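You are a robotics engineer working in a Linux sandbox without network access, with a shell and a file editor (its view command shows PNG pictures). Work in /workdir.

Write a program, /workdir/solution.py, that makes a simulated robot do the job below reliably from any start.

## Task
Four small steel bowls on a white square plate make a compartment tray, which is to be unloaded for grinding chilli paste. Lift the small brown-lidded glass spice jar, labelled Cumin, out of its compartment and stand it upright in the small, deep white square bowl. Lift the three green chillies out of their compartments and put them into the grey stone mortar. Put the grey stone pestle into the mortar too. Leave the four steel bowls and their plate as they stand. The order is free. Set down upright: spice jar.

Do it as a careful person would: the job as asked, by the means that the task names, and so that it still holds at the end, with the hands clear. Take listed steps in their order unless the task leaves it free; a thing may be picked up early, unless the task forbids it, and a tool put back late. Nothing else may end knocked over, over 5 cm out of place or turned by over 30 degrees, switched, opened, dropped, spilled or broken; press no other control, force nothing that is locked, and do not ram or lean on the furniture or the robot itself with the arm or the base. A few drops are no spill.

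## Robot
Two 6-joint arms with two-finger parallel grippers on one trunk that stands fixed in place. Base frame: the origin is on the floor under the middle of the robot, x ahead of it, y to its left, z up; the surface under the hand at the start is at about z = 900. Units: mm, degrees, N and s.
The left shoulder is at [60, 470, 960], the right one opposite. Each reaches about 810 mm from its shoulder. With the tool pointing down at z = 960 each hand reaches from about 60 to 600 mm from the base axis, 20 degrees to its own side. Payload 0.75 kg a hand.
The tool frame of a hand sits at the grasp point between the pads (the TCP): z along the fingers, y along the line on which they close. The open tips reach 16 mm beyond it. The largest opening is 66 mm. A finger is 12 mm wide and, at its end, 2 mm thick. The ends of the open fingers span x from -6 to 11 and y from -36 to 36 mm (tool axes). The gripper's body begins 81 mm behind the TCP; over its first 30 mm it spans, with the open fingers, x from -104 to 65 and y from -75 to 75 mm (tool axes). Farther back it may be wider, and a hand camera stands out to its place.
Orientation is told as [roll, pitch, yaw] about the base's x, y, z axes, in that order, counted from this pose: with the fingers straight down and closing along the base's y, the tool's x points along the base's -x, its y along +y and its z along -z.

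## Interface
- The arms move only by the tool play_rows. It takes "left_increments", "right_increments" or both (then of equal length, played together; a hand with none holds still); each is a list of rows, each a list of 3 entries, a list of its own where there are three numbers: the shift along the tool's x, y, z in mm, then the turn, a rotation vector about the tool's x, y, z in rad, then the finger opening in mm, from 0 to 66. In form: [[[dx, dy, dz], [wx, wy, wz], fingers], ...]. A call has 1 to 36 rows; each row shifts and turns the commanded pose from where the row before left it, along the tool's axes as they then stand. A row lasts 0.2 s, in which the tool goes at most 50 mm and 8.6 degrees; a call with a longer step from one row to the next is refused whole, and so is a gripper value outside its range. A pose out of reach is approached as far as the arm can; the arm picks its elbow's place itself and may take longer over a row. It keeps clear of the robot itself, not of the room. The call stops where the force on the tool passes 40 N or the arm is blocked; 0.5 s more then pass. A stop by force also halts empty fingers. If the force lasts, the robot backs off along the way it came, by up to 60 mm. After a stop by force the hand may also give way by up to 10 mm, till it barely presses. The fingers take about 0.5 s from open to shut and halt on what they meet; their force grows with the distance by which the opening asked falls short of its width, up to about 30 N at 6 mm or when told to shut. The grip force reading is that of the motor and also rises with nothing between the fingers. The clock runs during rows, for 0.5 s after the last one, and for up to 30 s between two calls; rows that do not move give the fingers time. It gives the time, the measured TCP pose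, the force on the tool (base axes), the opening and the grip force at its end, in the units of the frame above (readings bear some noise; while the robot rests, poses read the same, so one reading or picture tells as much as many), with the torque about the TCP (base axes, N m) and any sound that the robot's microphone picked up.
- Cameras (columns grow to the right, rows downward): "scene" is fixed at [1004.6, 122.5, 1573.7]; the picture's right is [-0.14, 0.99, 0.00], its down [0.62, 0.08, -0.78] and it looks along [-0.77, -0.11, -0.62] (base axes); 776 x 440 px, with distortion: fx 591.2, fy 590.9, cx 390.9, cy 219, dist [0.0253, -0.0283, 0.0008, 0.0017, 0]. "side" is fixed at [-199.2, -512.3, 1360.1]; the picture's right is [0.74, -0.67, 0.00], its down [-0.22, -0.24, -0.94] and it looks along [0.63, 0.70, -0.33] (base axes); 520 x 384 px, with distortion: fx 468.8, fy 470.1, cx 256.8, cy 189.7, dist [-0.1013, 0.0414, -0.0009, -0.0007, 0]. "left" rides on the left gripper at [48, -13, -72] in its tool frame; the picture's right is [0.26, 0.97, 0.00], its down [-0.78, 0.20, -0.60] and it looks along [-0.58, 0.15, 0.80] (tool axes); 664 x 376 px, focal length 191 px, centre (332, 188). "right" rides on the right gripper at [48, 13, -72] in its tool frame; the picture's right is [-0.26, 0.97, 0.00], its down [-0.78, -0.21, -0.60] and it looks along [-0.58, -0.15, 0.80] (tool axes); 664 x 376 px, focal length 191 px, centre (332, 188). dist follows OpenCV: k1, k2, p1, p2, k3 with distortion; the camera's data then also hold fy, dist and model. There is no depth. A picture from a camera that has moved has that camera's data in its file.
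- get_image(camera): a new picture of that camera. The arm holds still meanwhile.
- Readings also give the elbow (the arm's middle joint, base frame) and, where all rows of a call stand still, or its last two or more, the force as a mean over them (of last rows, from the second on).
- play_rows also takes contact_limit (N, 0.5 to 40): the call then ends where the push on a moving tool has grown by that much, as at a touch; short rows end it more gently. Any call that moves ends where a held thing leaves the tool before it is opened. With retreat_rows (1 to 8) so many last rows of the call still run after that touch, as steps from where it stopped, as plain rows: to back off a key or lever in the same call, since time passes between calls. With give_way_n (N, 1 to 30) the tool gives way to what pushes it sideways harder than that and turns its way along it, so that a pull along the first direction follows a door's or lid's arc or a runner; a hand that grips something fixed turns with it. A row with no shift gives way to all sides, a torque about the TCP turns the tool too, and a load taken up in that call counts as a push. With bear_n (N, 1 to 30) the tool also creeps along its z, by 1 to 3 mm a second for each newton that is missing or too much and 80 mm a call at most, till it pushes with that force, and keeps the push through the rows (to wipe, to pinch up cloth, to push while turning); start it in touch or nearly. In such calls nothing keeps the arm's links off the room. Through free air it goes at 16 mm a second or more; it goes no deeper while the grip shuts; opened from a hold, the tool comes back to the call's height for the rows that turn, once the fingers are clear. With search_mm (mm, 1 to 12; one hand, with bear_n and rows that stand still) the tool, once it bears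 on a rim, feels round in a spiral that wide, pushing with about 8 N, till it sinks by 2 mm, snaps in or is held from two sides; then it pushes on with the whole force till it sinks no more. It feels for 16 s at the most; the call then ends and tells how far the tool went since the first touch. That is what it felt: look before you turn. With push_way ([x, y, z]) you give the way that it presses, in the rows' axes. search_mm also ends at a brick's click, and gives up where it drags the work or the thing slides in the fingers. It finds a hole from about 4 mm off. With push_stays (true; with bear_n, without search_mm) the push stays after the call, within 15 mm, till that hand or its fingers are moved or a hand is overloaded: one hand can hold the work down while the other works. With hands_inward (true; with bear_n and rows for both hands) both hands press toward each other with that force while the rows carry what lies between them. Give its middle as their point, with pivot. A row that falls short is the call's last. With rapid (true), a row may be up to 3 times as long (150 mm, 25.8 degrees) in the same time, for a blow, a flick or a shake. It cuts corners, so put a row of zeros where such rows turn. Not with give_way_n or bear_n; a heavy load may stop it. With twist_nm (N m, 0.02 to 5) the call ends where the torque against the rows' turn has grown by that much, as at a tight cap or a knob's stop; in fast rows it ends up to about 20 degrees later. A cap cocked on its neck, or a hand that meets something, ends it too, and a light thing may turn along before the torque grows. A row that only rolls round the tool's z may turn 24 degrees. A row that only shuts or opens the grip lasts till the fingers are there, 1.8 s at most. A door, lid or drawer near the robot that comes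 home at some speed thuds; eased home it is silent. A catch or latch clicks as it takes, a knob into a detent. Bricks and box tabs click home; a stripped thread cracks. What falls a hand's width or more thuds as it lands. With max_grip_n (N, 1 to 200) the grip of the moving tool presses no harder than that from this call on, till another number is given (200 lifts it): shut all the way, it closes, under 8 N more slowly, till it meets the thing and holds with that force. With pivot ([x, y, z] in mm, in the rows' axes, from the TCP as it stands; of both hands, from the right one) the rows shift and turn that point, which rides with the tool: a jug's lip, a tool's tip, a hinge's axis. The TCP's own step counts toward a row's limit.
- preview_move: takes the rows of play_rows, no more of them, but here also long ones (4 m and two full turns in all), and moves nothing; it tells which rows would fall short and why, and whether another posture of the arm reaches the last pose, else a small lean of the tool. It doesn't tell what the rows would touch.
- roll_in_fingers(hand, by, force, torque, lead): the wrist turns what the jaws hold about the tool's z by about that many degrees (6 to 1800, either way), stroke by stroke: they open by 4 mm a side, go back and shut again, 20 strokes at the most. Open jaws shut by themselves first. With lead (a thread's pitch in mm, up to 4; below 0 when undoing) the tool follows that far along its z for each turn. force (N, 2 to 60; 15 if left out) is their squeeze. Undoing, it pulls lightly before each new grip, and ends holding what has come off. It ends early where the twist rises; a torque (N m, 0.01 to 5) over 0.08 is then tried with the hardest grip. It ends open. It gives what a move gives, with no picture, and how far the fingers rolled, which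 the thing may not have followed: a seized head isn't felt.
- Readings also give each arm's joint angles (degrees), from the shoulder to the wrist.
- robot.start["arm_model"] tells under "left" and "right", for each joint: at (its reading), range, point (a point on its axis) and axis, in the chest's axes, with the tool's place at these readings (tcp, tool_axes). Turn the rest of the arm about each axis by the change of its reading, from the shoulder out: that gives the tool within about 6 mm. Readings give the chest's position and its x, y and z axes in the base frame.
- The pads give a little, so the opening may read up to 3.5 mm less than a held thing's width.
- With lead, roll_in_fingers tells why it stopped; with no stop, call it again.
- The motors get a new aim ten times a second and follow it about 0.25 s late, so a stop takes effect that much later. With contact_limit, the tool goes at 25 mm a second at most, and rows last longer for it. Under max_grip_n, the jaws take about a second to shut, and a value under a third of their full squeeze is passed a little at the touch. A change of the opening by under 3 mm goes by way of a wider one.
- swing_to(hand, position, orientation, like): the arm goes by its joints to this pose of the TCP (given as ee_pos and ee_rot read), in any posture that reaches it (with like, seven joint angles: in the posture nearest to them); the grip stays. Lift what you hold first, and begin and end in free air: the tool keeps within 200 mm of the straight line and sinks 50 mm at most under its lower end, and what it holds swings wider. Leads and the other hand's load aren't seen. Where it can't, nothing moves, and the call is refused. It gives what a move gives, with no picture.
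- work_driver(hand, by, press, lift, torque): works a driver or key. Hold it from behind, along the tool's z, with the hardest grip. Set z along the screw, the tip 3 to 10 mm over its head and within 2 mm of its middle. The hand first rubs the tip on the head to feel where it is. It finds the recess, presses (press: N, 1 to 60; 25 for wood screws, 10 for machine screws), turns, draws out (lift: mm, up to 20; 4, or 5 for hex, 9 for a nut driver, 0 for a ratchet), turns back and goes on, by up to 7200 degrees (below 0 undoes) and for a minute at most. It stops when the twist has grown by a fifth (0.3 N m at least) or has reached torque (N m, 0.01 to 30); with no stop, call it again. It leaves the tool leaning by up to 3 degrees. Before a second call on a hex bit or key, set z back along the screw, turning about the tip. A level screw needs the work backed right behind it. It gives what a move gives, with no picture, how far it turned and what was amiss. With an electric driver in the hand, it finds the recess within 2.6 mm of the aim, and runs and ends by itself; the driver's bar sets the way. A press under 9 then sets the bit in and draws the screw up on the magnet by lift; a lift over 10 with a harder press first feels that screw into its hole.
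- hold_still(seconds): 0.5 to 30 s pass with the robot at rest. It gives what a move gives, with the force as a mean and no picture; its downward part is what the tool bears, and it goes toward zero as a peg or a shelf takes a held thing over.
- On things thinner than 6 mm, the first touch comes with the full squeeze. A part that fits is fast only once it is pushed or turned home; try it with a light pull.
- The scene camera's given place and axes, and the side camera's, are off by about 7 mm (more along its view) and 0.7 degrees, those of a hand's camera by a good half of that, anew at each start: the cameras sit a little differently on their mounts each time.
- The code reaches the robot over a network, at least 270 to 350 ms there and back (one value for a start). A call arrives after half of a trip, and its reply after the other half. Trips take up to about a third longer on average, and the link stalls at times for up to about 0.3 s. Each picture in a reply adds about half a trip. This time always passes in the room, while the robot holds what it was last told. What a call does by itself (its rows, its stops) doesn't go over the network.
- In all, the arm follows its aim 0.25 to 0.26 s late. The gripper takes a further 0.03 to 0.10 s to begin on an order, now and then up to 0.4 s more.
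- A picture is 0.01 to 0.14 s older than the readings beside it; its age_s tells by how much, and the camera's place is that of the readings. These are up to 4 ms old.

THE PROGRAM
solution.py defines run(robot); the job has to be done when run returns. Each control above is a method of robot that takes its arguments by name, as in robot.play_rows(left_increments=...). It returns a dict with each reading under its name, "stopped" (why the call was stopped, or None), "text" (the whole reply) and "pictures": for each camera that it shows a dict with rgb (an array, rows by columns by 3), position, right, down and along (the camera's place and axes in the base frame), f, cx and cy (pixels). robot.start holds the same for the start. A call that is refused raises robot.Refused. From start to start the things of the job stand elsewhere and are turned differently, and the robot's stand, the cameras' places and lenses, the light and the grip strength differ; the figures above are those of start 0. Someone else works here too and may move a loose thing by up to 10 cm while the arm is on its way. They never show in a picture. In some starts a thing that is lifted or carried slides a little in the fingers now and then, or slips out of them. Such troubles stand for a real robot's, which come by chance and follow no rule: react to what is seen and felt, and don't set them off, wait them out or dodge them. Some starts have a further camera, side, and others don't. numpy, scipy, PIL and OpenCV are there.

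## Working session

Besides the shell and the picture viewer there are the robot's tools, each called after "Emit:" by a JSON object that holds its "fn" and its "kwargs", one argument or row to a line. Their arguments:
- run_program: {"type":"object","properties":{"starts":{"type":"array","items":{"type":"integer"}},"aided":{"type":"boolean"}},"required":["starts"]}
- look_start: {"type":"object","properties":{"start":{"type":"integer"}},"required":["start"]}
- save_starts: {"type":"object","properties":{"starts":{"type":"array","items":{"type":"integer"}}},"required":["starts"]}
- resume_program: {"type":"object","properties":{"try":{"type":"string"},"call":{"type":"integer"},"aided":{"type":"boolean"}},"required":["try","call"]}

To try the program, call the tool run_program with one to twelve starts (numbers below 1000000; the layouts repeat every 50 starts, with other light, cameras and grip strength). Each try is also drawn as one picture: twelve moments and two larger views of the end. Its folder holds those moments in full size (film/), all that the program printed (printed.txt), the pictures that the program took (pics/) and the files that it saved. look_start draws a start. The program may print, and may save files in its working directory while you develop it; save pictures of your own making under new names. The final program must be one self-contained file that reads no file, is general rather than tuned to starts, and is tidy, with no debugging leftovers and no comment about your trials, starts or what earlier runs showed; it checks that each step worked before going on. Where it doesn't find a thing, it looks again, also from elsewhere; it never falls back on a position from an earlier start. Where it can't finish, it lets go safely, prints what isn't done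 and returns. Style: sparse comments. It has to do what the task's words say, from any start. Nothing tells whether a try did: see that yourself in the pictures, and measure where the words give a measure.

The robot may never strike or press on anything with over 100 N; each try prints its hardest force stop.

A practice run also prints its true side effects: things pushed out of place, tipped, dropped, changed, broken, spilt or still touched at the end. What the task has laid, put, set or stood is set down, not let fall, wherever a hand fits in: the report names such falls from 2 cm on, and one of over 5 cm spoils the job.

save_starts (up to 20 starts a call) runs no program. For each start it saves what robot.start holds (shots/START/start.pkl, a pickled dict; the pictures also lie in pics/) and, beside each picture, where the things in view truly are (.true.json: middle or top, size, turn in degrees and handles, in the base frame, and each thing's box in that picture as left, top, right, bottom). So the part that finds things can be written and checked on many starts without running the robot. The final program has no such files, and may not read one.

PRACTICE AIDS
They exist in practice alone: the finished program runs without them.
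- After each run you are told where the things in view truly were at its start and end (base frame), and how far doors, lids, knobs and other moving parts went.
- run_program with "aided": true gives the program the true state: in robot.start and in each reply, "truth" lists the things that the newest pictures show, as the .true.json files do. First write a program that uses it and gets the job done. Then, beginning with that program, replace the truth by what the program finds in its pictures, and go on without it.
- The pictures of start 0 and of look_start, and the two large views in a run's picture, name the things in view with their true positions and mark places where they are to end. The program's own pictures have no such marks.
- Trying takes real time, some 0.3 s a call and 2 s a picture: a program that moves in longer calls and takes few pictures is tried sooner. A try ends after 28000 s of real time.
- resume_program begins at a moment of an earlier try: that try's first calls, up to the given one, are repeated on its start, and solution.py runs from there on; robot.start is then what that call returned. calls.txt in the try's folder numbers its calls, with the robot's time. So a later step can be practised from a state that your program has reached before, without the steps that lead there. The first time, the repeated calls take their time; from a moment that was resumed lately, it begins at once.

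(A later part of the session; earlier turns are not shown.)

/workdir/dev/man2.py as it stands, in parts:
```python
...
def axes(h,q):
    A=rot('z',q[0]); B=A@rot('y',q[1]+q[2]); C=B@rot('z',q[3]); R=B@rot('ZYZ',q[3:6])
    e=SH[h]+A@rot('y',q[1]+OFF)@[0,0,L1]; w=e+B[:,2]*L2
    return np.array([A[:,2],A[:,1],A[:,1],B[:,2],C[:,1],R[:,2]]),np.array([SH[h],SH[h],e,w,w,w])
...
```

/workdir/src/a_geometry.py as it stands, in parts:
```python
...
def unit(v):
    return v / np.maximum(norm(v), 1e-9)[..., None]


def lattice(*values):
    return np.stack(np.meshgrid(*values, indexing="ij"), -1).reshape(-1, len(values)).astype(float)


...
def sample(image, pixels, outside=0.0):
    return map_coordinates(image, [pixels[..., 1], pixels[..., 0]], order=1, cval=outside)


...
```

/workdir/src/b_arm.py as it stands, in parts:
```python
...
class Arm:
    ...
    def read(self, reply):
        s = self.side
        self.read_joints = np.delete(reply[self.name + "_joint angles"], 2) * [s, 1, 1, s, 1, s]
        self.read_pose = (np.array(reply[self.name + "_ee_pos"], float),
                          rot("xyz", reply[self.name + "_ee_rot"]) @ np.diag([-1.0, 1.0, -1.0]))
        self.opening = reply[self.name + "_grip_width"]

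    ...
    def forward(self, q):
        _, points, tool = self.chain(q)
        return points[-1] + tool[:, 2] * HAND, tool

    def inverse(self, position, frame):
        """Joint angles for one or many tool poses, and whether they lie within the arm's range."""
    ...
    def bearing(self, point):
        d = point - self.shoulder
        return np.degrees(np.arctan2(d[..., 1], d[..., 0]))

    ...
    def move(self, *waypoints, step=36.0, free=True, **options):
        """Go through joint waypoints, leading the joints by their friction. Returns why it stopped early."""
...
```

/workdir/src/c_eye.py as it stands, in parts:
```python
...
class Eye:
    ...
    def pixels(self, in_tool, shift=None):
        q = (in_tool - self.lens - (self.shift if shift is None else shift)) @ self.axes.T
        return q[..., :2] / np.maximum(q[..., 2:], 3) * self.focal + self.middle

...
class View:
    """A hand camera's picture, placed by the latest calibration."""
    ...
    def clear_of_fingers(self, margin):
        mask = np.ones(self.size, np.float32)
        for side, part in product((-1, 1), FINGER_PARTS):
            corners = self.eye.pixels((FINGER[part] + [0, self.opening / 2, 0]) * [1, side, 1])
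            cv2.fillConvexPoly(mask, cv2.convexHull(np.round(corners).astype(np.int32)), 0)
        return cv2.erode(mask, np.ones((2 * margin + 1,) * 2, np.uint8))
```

View /workdir/dev/g1.png

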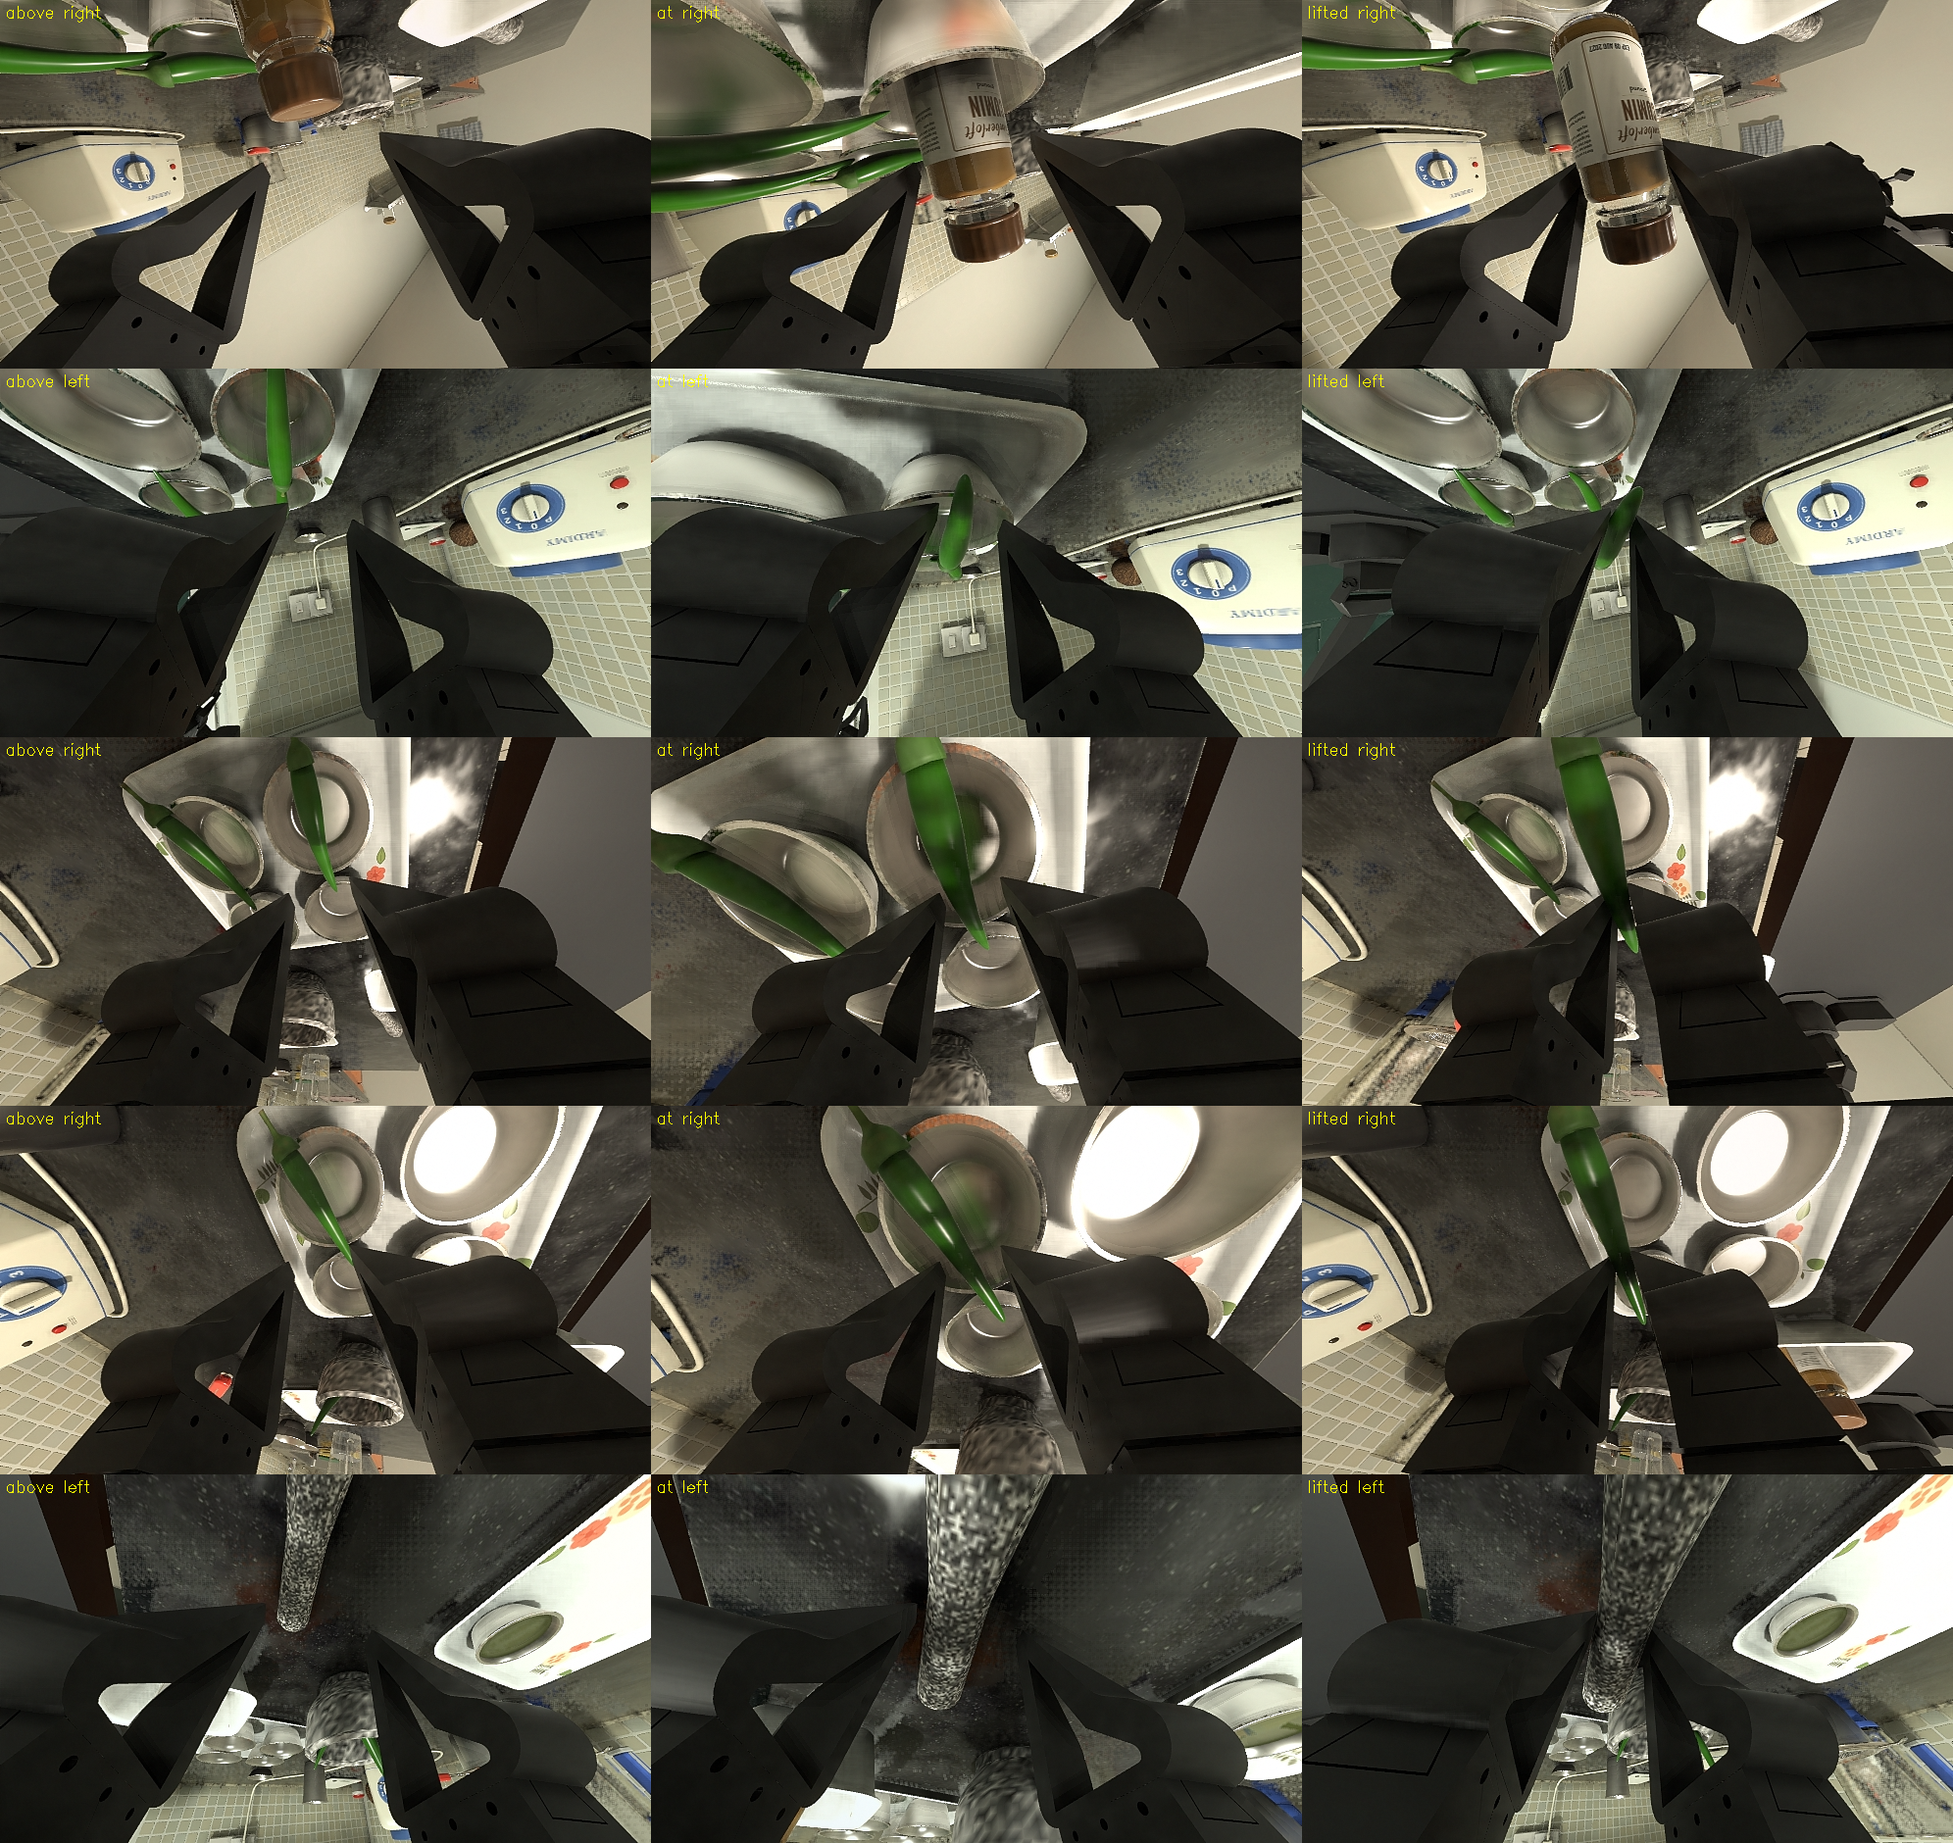

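View /workdir/dev/g2.png

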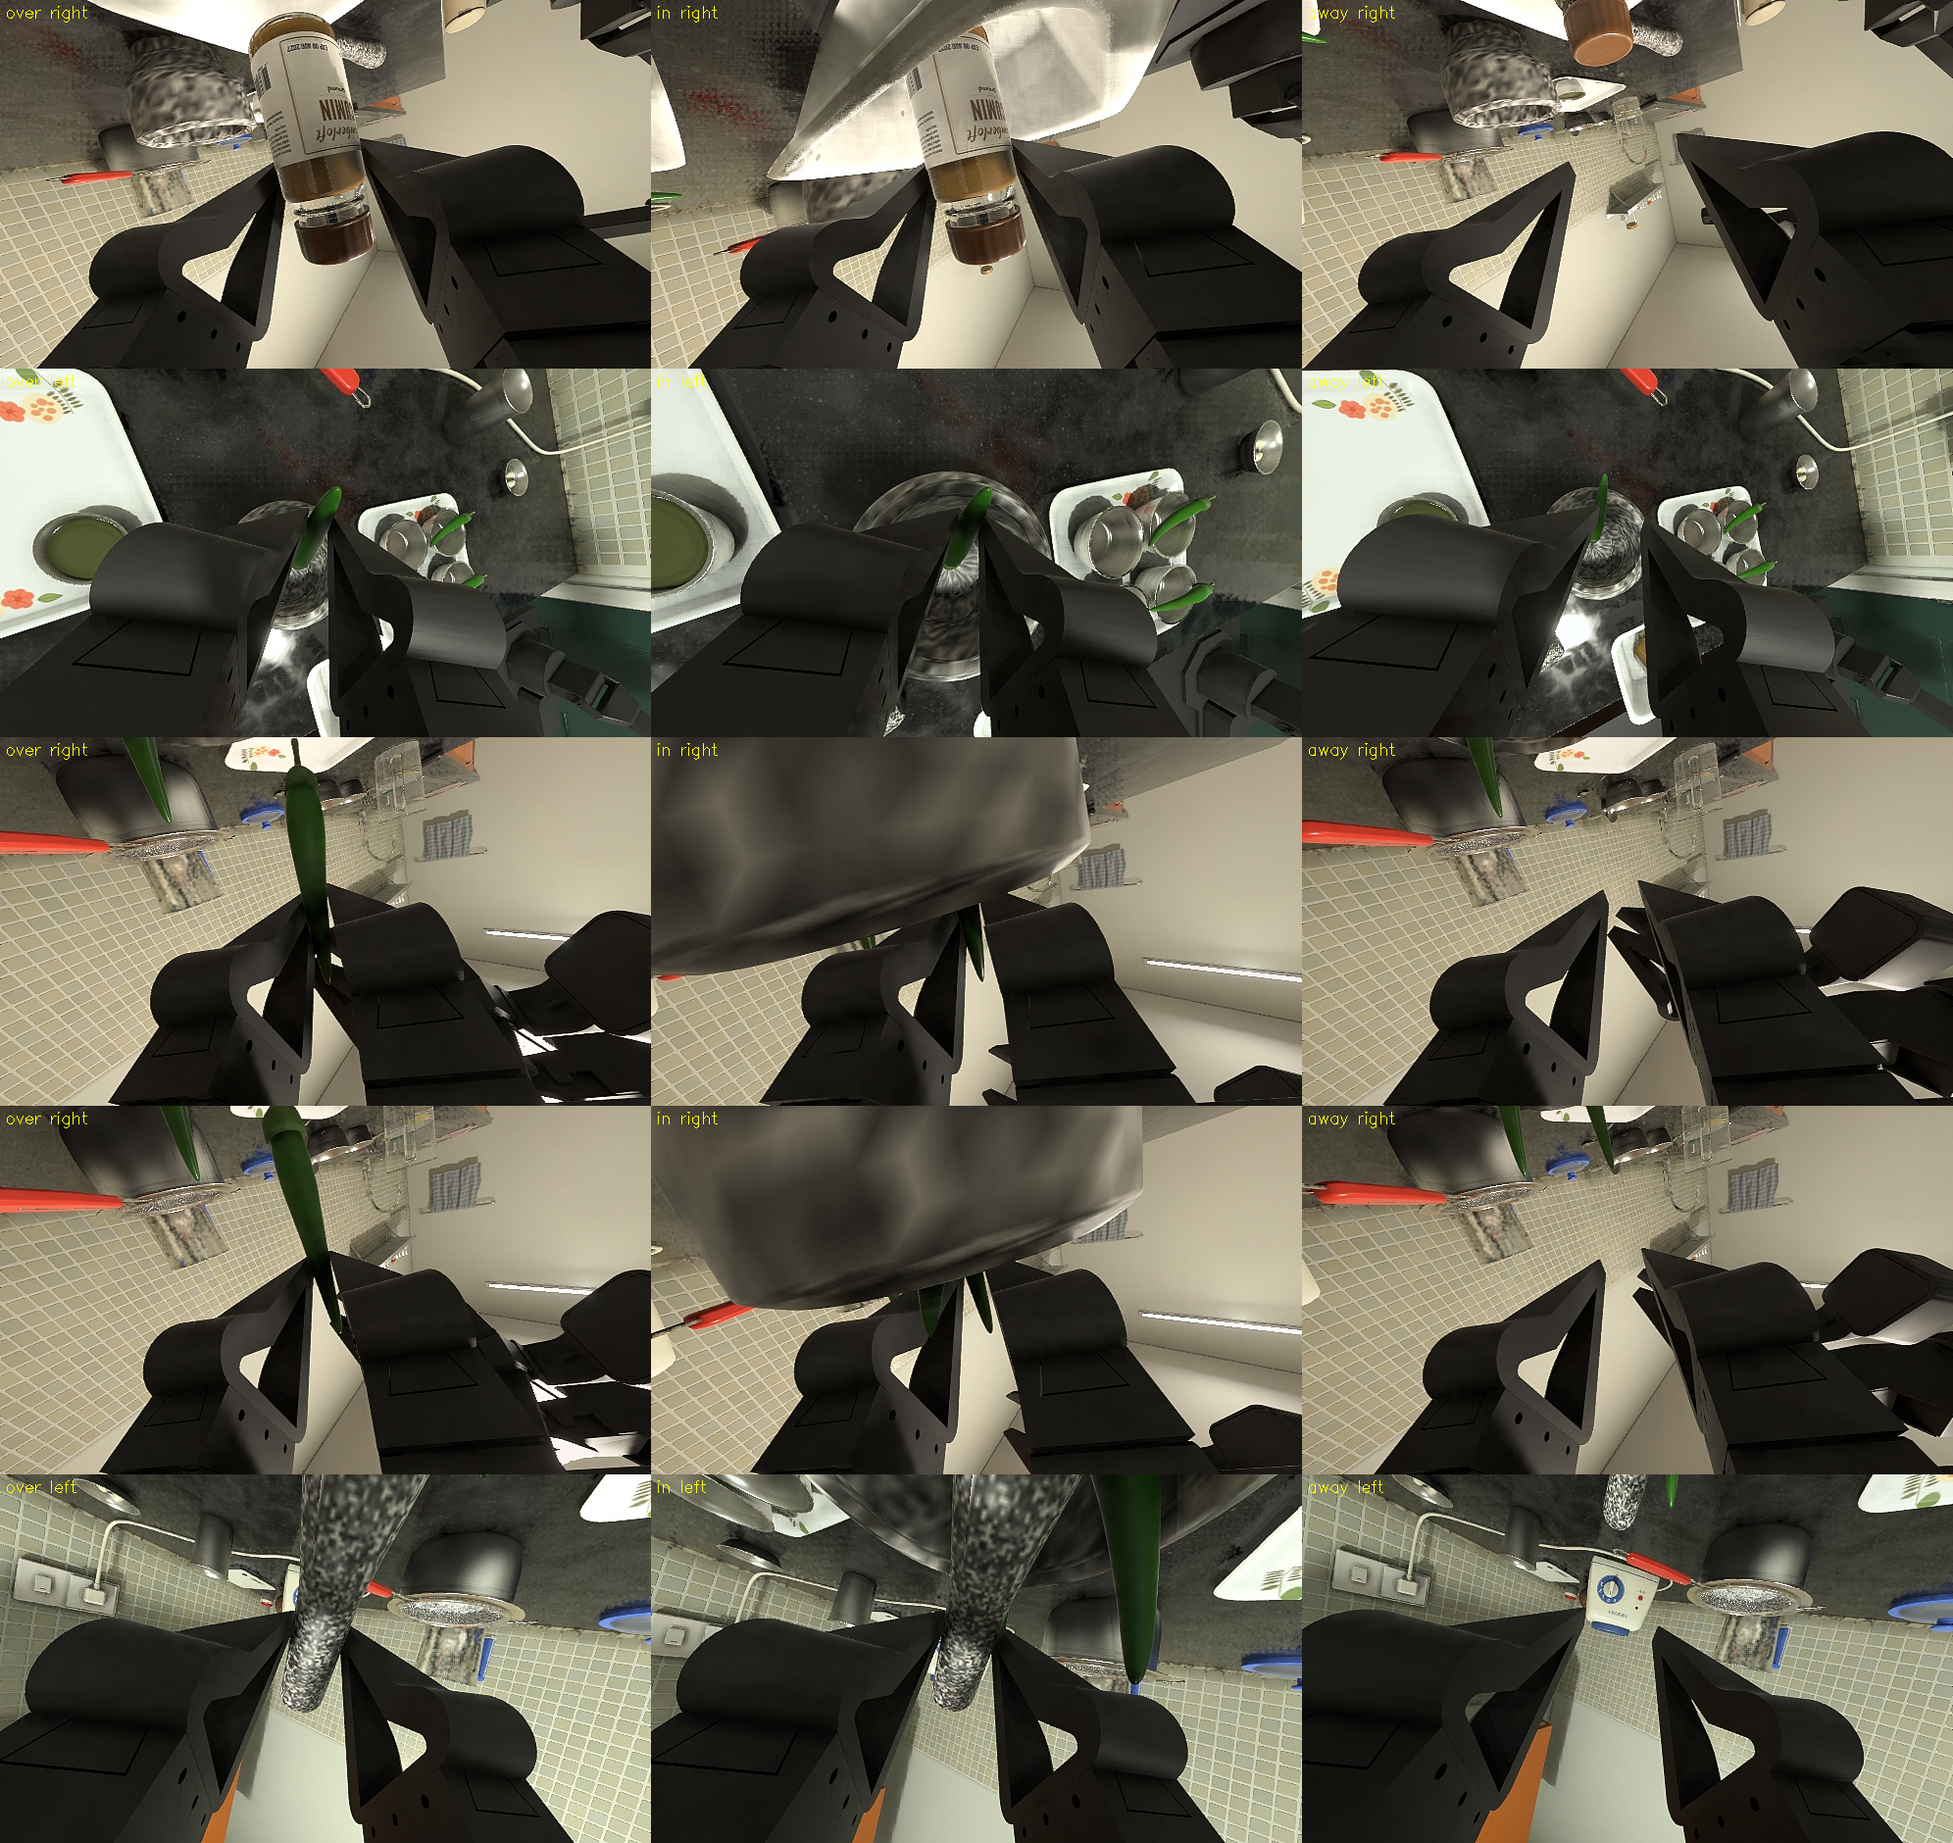

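```bash
cd /workdir && cat > dev/survey1.py <<'EOF'
import pickle,time
np.set_printoptions(suppress=True,linewidth=200,precision=1)
def watch(eye,point,distance,tilt,roll):
    arm=eye.arm; position=point=np.array(point,float)
    for _ in range(3):
        frame=rot('ZYZ',[arm.bearing(position),180-tilt,roll])
        position=point-frame@(distance*unit(eye.axes[2]-0.52*eye.axes[1])+eye.lens)
    return arm.inverse(position,frame)
def poses(eye):
    s=-eye.arm.side
    L=[((600,350*s,1130),290,65,-55*s),((620,200*s,1150),290,75,0),((560,150*s,1100),290,60,55*s)]
    L+=[((x,y*s,930),290,t,r*s) for x,y,t,r in((540,100,25,30),(520,-60,35,0),(350,-60,25,-20),(350,130,0,-60),(540,300,20,-30),(370,320,5,10))]
    L+=[((440,70,950),350,35,0)]
    return [watch(eye,*l) for l in L]
def run(robot):
    log=[]; moves=[]
    A={h:Arm(robot,h) for h in('right','left')}; E={h:Eye(A[h],np.eye(3)) for h in A}
    def shot(tag,c):
        im=robot.get_image(camera=c)
        log.append(dict(tag=tag,cam=c,pic=im['pictures'][c],q={h:A[h].read_joints for h in A},g={h:A[h].opening for h in A},truth=im['truth']))
    PARK=np.array([0,-20,90,0,90,0.])
    A['left'].move(PARK)
    for h,a in A.items():
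        for i,(q,ok) in enumerate(poses(E[h])):
            st=a.move(q); shot('wall' if i<3 else 'survey' if i<9 else 'watch',h)
            if st: print(st)
        a.move(PARK)
    shot('scene','scene')
    pickle.dump((log,robot.start),open('log.pkl','wb'))
EOF
cat > dev/t_cov.py <<'EOF'
import types
for n in ('src/a_geometry','src/b_arm','src/c_eye','src/e_plan','dev/survey1'): exec(open(n+'.py').read())
st=pickle.load(open('shots/0/start.pkl','rb')); rb=types.SimpleNamespace(start=st)
G=lattice(np.arange(240,701,40),np.arange(-480,481,40),[930])
for h in('right','left'):
    a=Arm(rb,h); e=Eye(a,np.eye(3)); n=0; m=View(e,st['pictures'][h],None).clear_of_fingers(8)
    print(a.forward(np.array([0,-20,90,0,90,0.]))[0])
    for i,(q,ok) in enumerate(poses(e)):
        p,R=a.forward(q); print(q,ok,p)
        if 3<=i<9: n=n+sample(m,e.pixels((G-p)@R))
    print(np.round(n).astype(int).reshape(12,-1))
EOF
python3 dev/t_cov.py
cat > solution.py <<'EOF'
for n in ('src/a_geometry','src/b_arm','src/c_eye','src/e_plan','dev/survey1'):
    exec(compile(open(f'/workdir/{n}.py').read(),n,'exec'))
EOF
```

```text
[ 363.5 -470.1 1177.4]
[ 12.  -33.2 111.3   0.5  37.   54.5] True [ 411.8 -394.5 1221.5]
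[ 25.6 -25.8 115.    0.2  15.8  -0.2] True [ 435.  -290.  1208.8]
[ 32.9 -22.4 103.   -0.2  39.4 -54.8] True [ 404.2 -247.6 1209.4]
[ 37.7  17.   58.2  -0.   79.8 -30. ] True [ 470.5 -152.6 1125.4]
[49.  23.3 55.4  0.  66.3 -0. ] True [ 442.1  -31.  1107.2]
[61.1 16.4 59.2  0.  79.5 20. ] True [ 309.5  -17.8 1125.1]
[ 49.1  25.   37.8   0.  117.1  60. ] True [ 353.3 -131.6 1143.9]
[19.2  3.4 74.4  0.  82.2 30. ] True [ 474.1 -325.8 1131.9]
[ 25.8  -7.1  82.2   0.   99.9 -10. ] True [ 356.6 -326.8 1143.4]
[55.   7.1 66.7 -0.  71.2  0. ] True [ 346.2  -61.3 1170.5]
[[1 1 1 1 1 1 1 2 1 1 1 1 1 1 1 3 3 1 1 1 1 2 2 2 2]
 [1 1 1 1 2 2 2 2 2 2 2 1 2 3 3 2 2 1 1 2 2 2 2 2 2]
 [1 1 2 2 2 2 2 2 2 2 2 4 4 3 2 2 2 2 2 2 2 2 2 1 1]
 [3 2 2 2 2 2 2 2 3 2 2 3 3 3 3 1 2 2 1 1 1 1 1 1 1]
 [2 2 2 1 1 1 2 2 2 2 3 3 3 3 4 3 3 2 1 1 1 1 1 1 1]
 [2 2 2 2 2 1 2 3 2 3 3 3 3 4 3 3 3 3 2 1 1 1 1 1 0]
 [2 2 2 2 2 3 4 3 4 3 2 3 3 3 3 3 3 3 3 2 1 0 0 0 0]
 [2 2 1 1 3 3 4 4 5 4 3 3 2 1 3 3 3 3 2 1 1 1 0 0 0]
 [2 2 1 2 3 3 4 5 6 6 5 3 2 2 3 3 4 4 2 1 1 1 1 1 0]
 [1 0 2 2 3 4 5 6 6 6 6 4 4 2 3 3 3 3 3 4 2 2 2 2 2]
 [0 2 2 2 3 5 5 6 6 6 5 4 4 4 5 3 3 3 3 3 3 2 2 2 2]
 [1 2 2 2 4 5 5 5 6 5 5 4 4 4 4 5 4 3 3 3 3 3 3 2 2]]
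[ 363.5  469.9 1177.4]
[-11.9 -33.2 111.3  -0.5  37.  -54.5] True [ 411.8  394.4 1221.5]
[-25.6 -25.8 115.   -0.2  15.8   0.2] True [ 435.   289.9 1208.8]
[-32.9 -22.4 103.    0.2  39.4  54.8] True [ 404.2  247.6 1209.4]
[-37.7  16.9  58.3   0.   79.8  30. ] True [ 470.4  152.6 1125.4]
[-49.   23.3  55.5  -0.   66.3   0. ] True [ 442.1   31.  1107.2]
[-61.1  16.3  59.2  -0.   79.4 -20. ] True [ 309.5   17.8 1125.1]
[-49.1  25.   37.9   0.  117.1 -60. ] True [ 353.3  131.6 1143.9]
[-19.2   3.3  74.5  -0.   82.2 -30. ] True [ 474.1  325.7 1131.9]
[-25.7  -7.1  82.2  -0.   99.9  10. ] True [ 356.6  326.8 1143.4]
[-46.6 -14.3  91.1   0.   68.2  -0.1] True [ 328.   186.2 1170.5]
[[2 2 2 2 1 1 1 1 3 3 1 1 1 1 1 1 1 2 1 1 1 1 1 1 1]
 [2 2 2 2 2 2 1 1 2 2 3 3 2 1 2 2 2 2 2 2 2 1 1 1 1]
 [1 1 2 2 2 2 2 2 2 2 2 3 4 4 2 2 2 2 2 2 2 2 2 1 1]
 [1 1 1 1 1 1 1 2 2 1 3 3 3 3 2 2 3 2 2 2 2 2 2 2 3]
 [1 1 1 1 1 1 1 2 3 3 4 3 3 3 3 2 2 2 2 1 1 1 2 2 2]
 [0 1 1 1 1 1 2 3 3 3 3 4 3 3 3 3 2 3 2 1 2 2 2 2 2]
 [0 0 0 0 1 2 3 3 3 3 3 3 3 3 2 3 4 3 4 3 2 2 2 2 2]
 [0 0 0 1 1 1 2 3 3 3 3 1 2 3 3 4 5 4 4 3 3 1 1 2 2]
 [0 1 1 1 1 1 2 4 4 3 3 2 2 3 5 6 6 5 4 3 3 2 1 2 2]
 [2 2 2 2 2 4 3 3 3 3 3 2 4 4 6 6 6 6 5 4 3 2 2 0 1]
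 [2 2 2 2 3 3 3 3 3 3 5 4 4 4 5 6 6 6 5 5 3 2 2 2 0]
 [2 2 3 3 3 3 3 3 4 5 4 4 4 4 5 5 6 5 5 5 4 2 2 2 1]]
```

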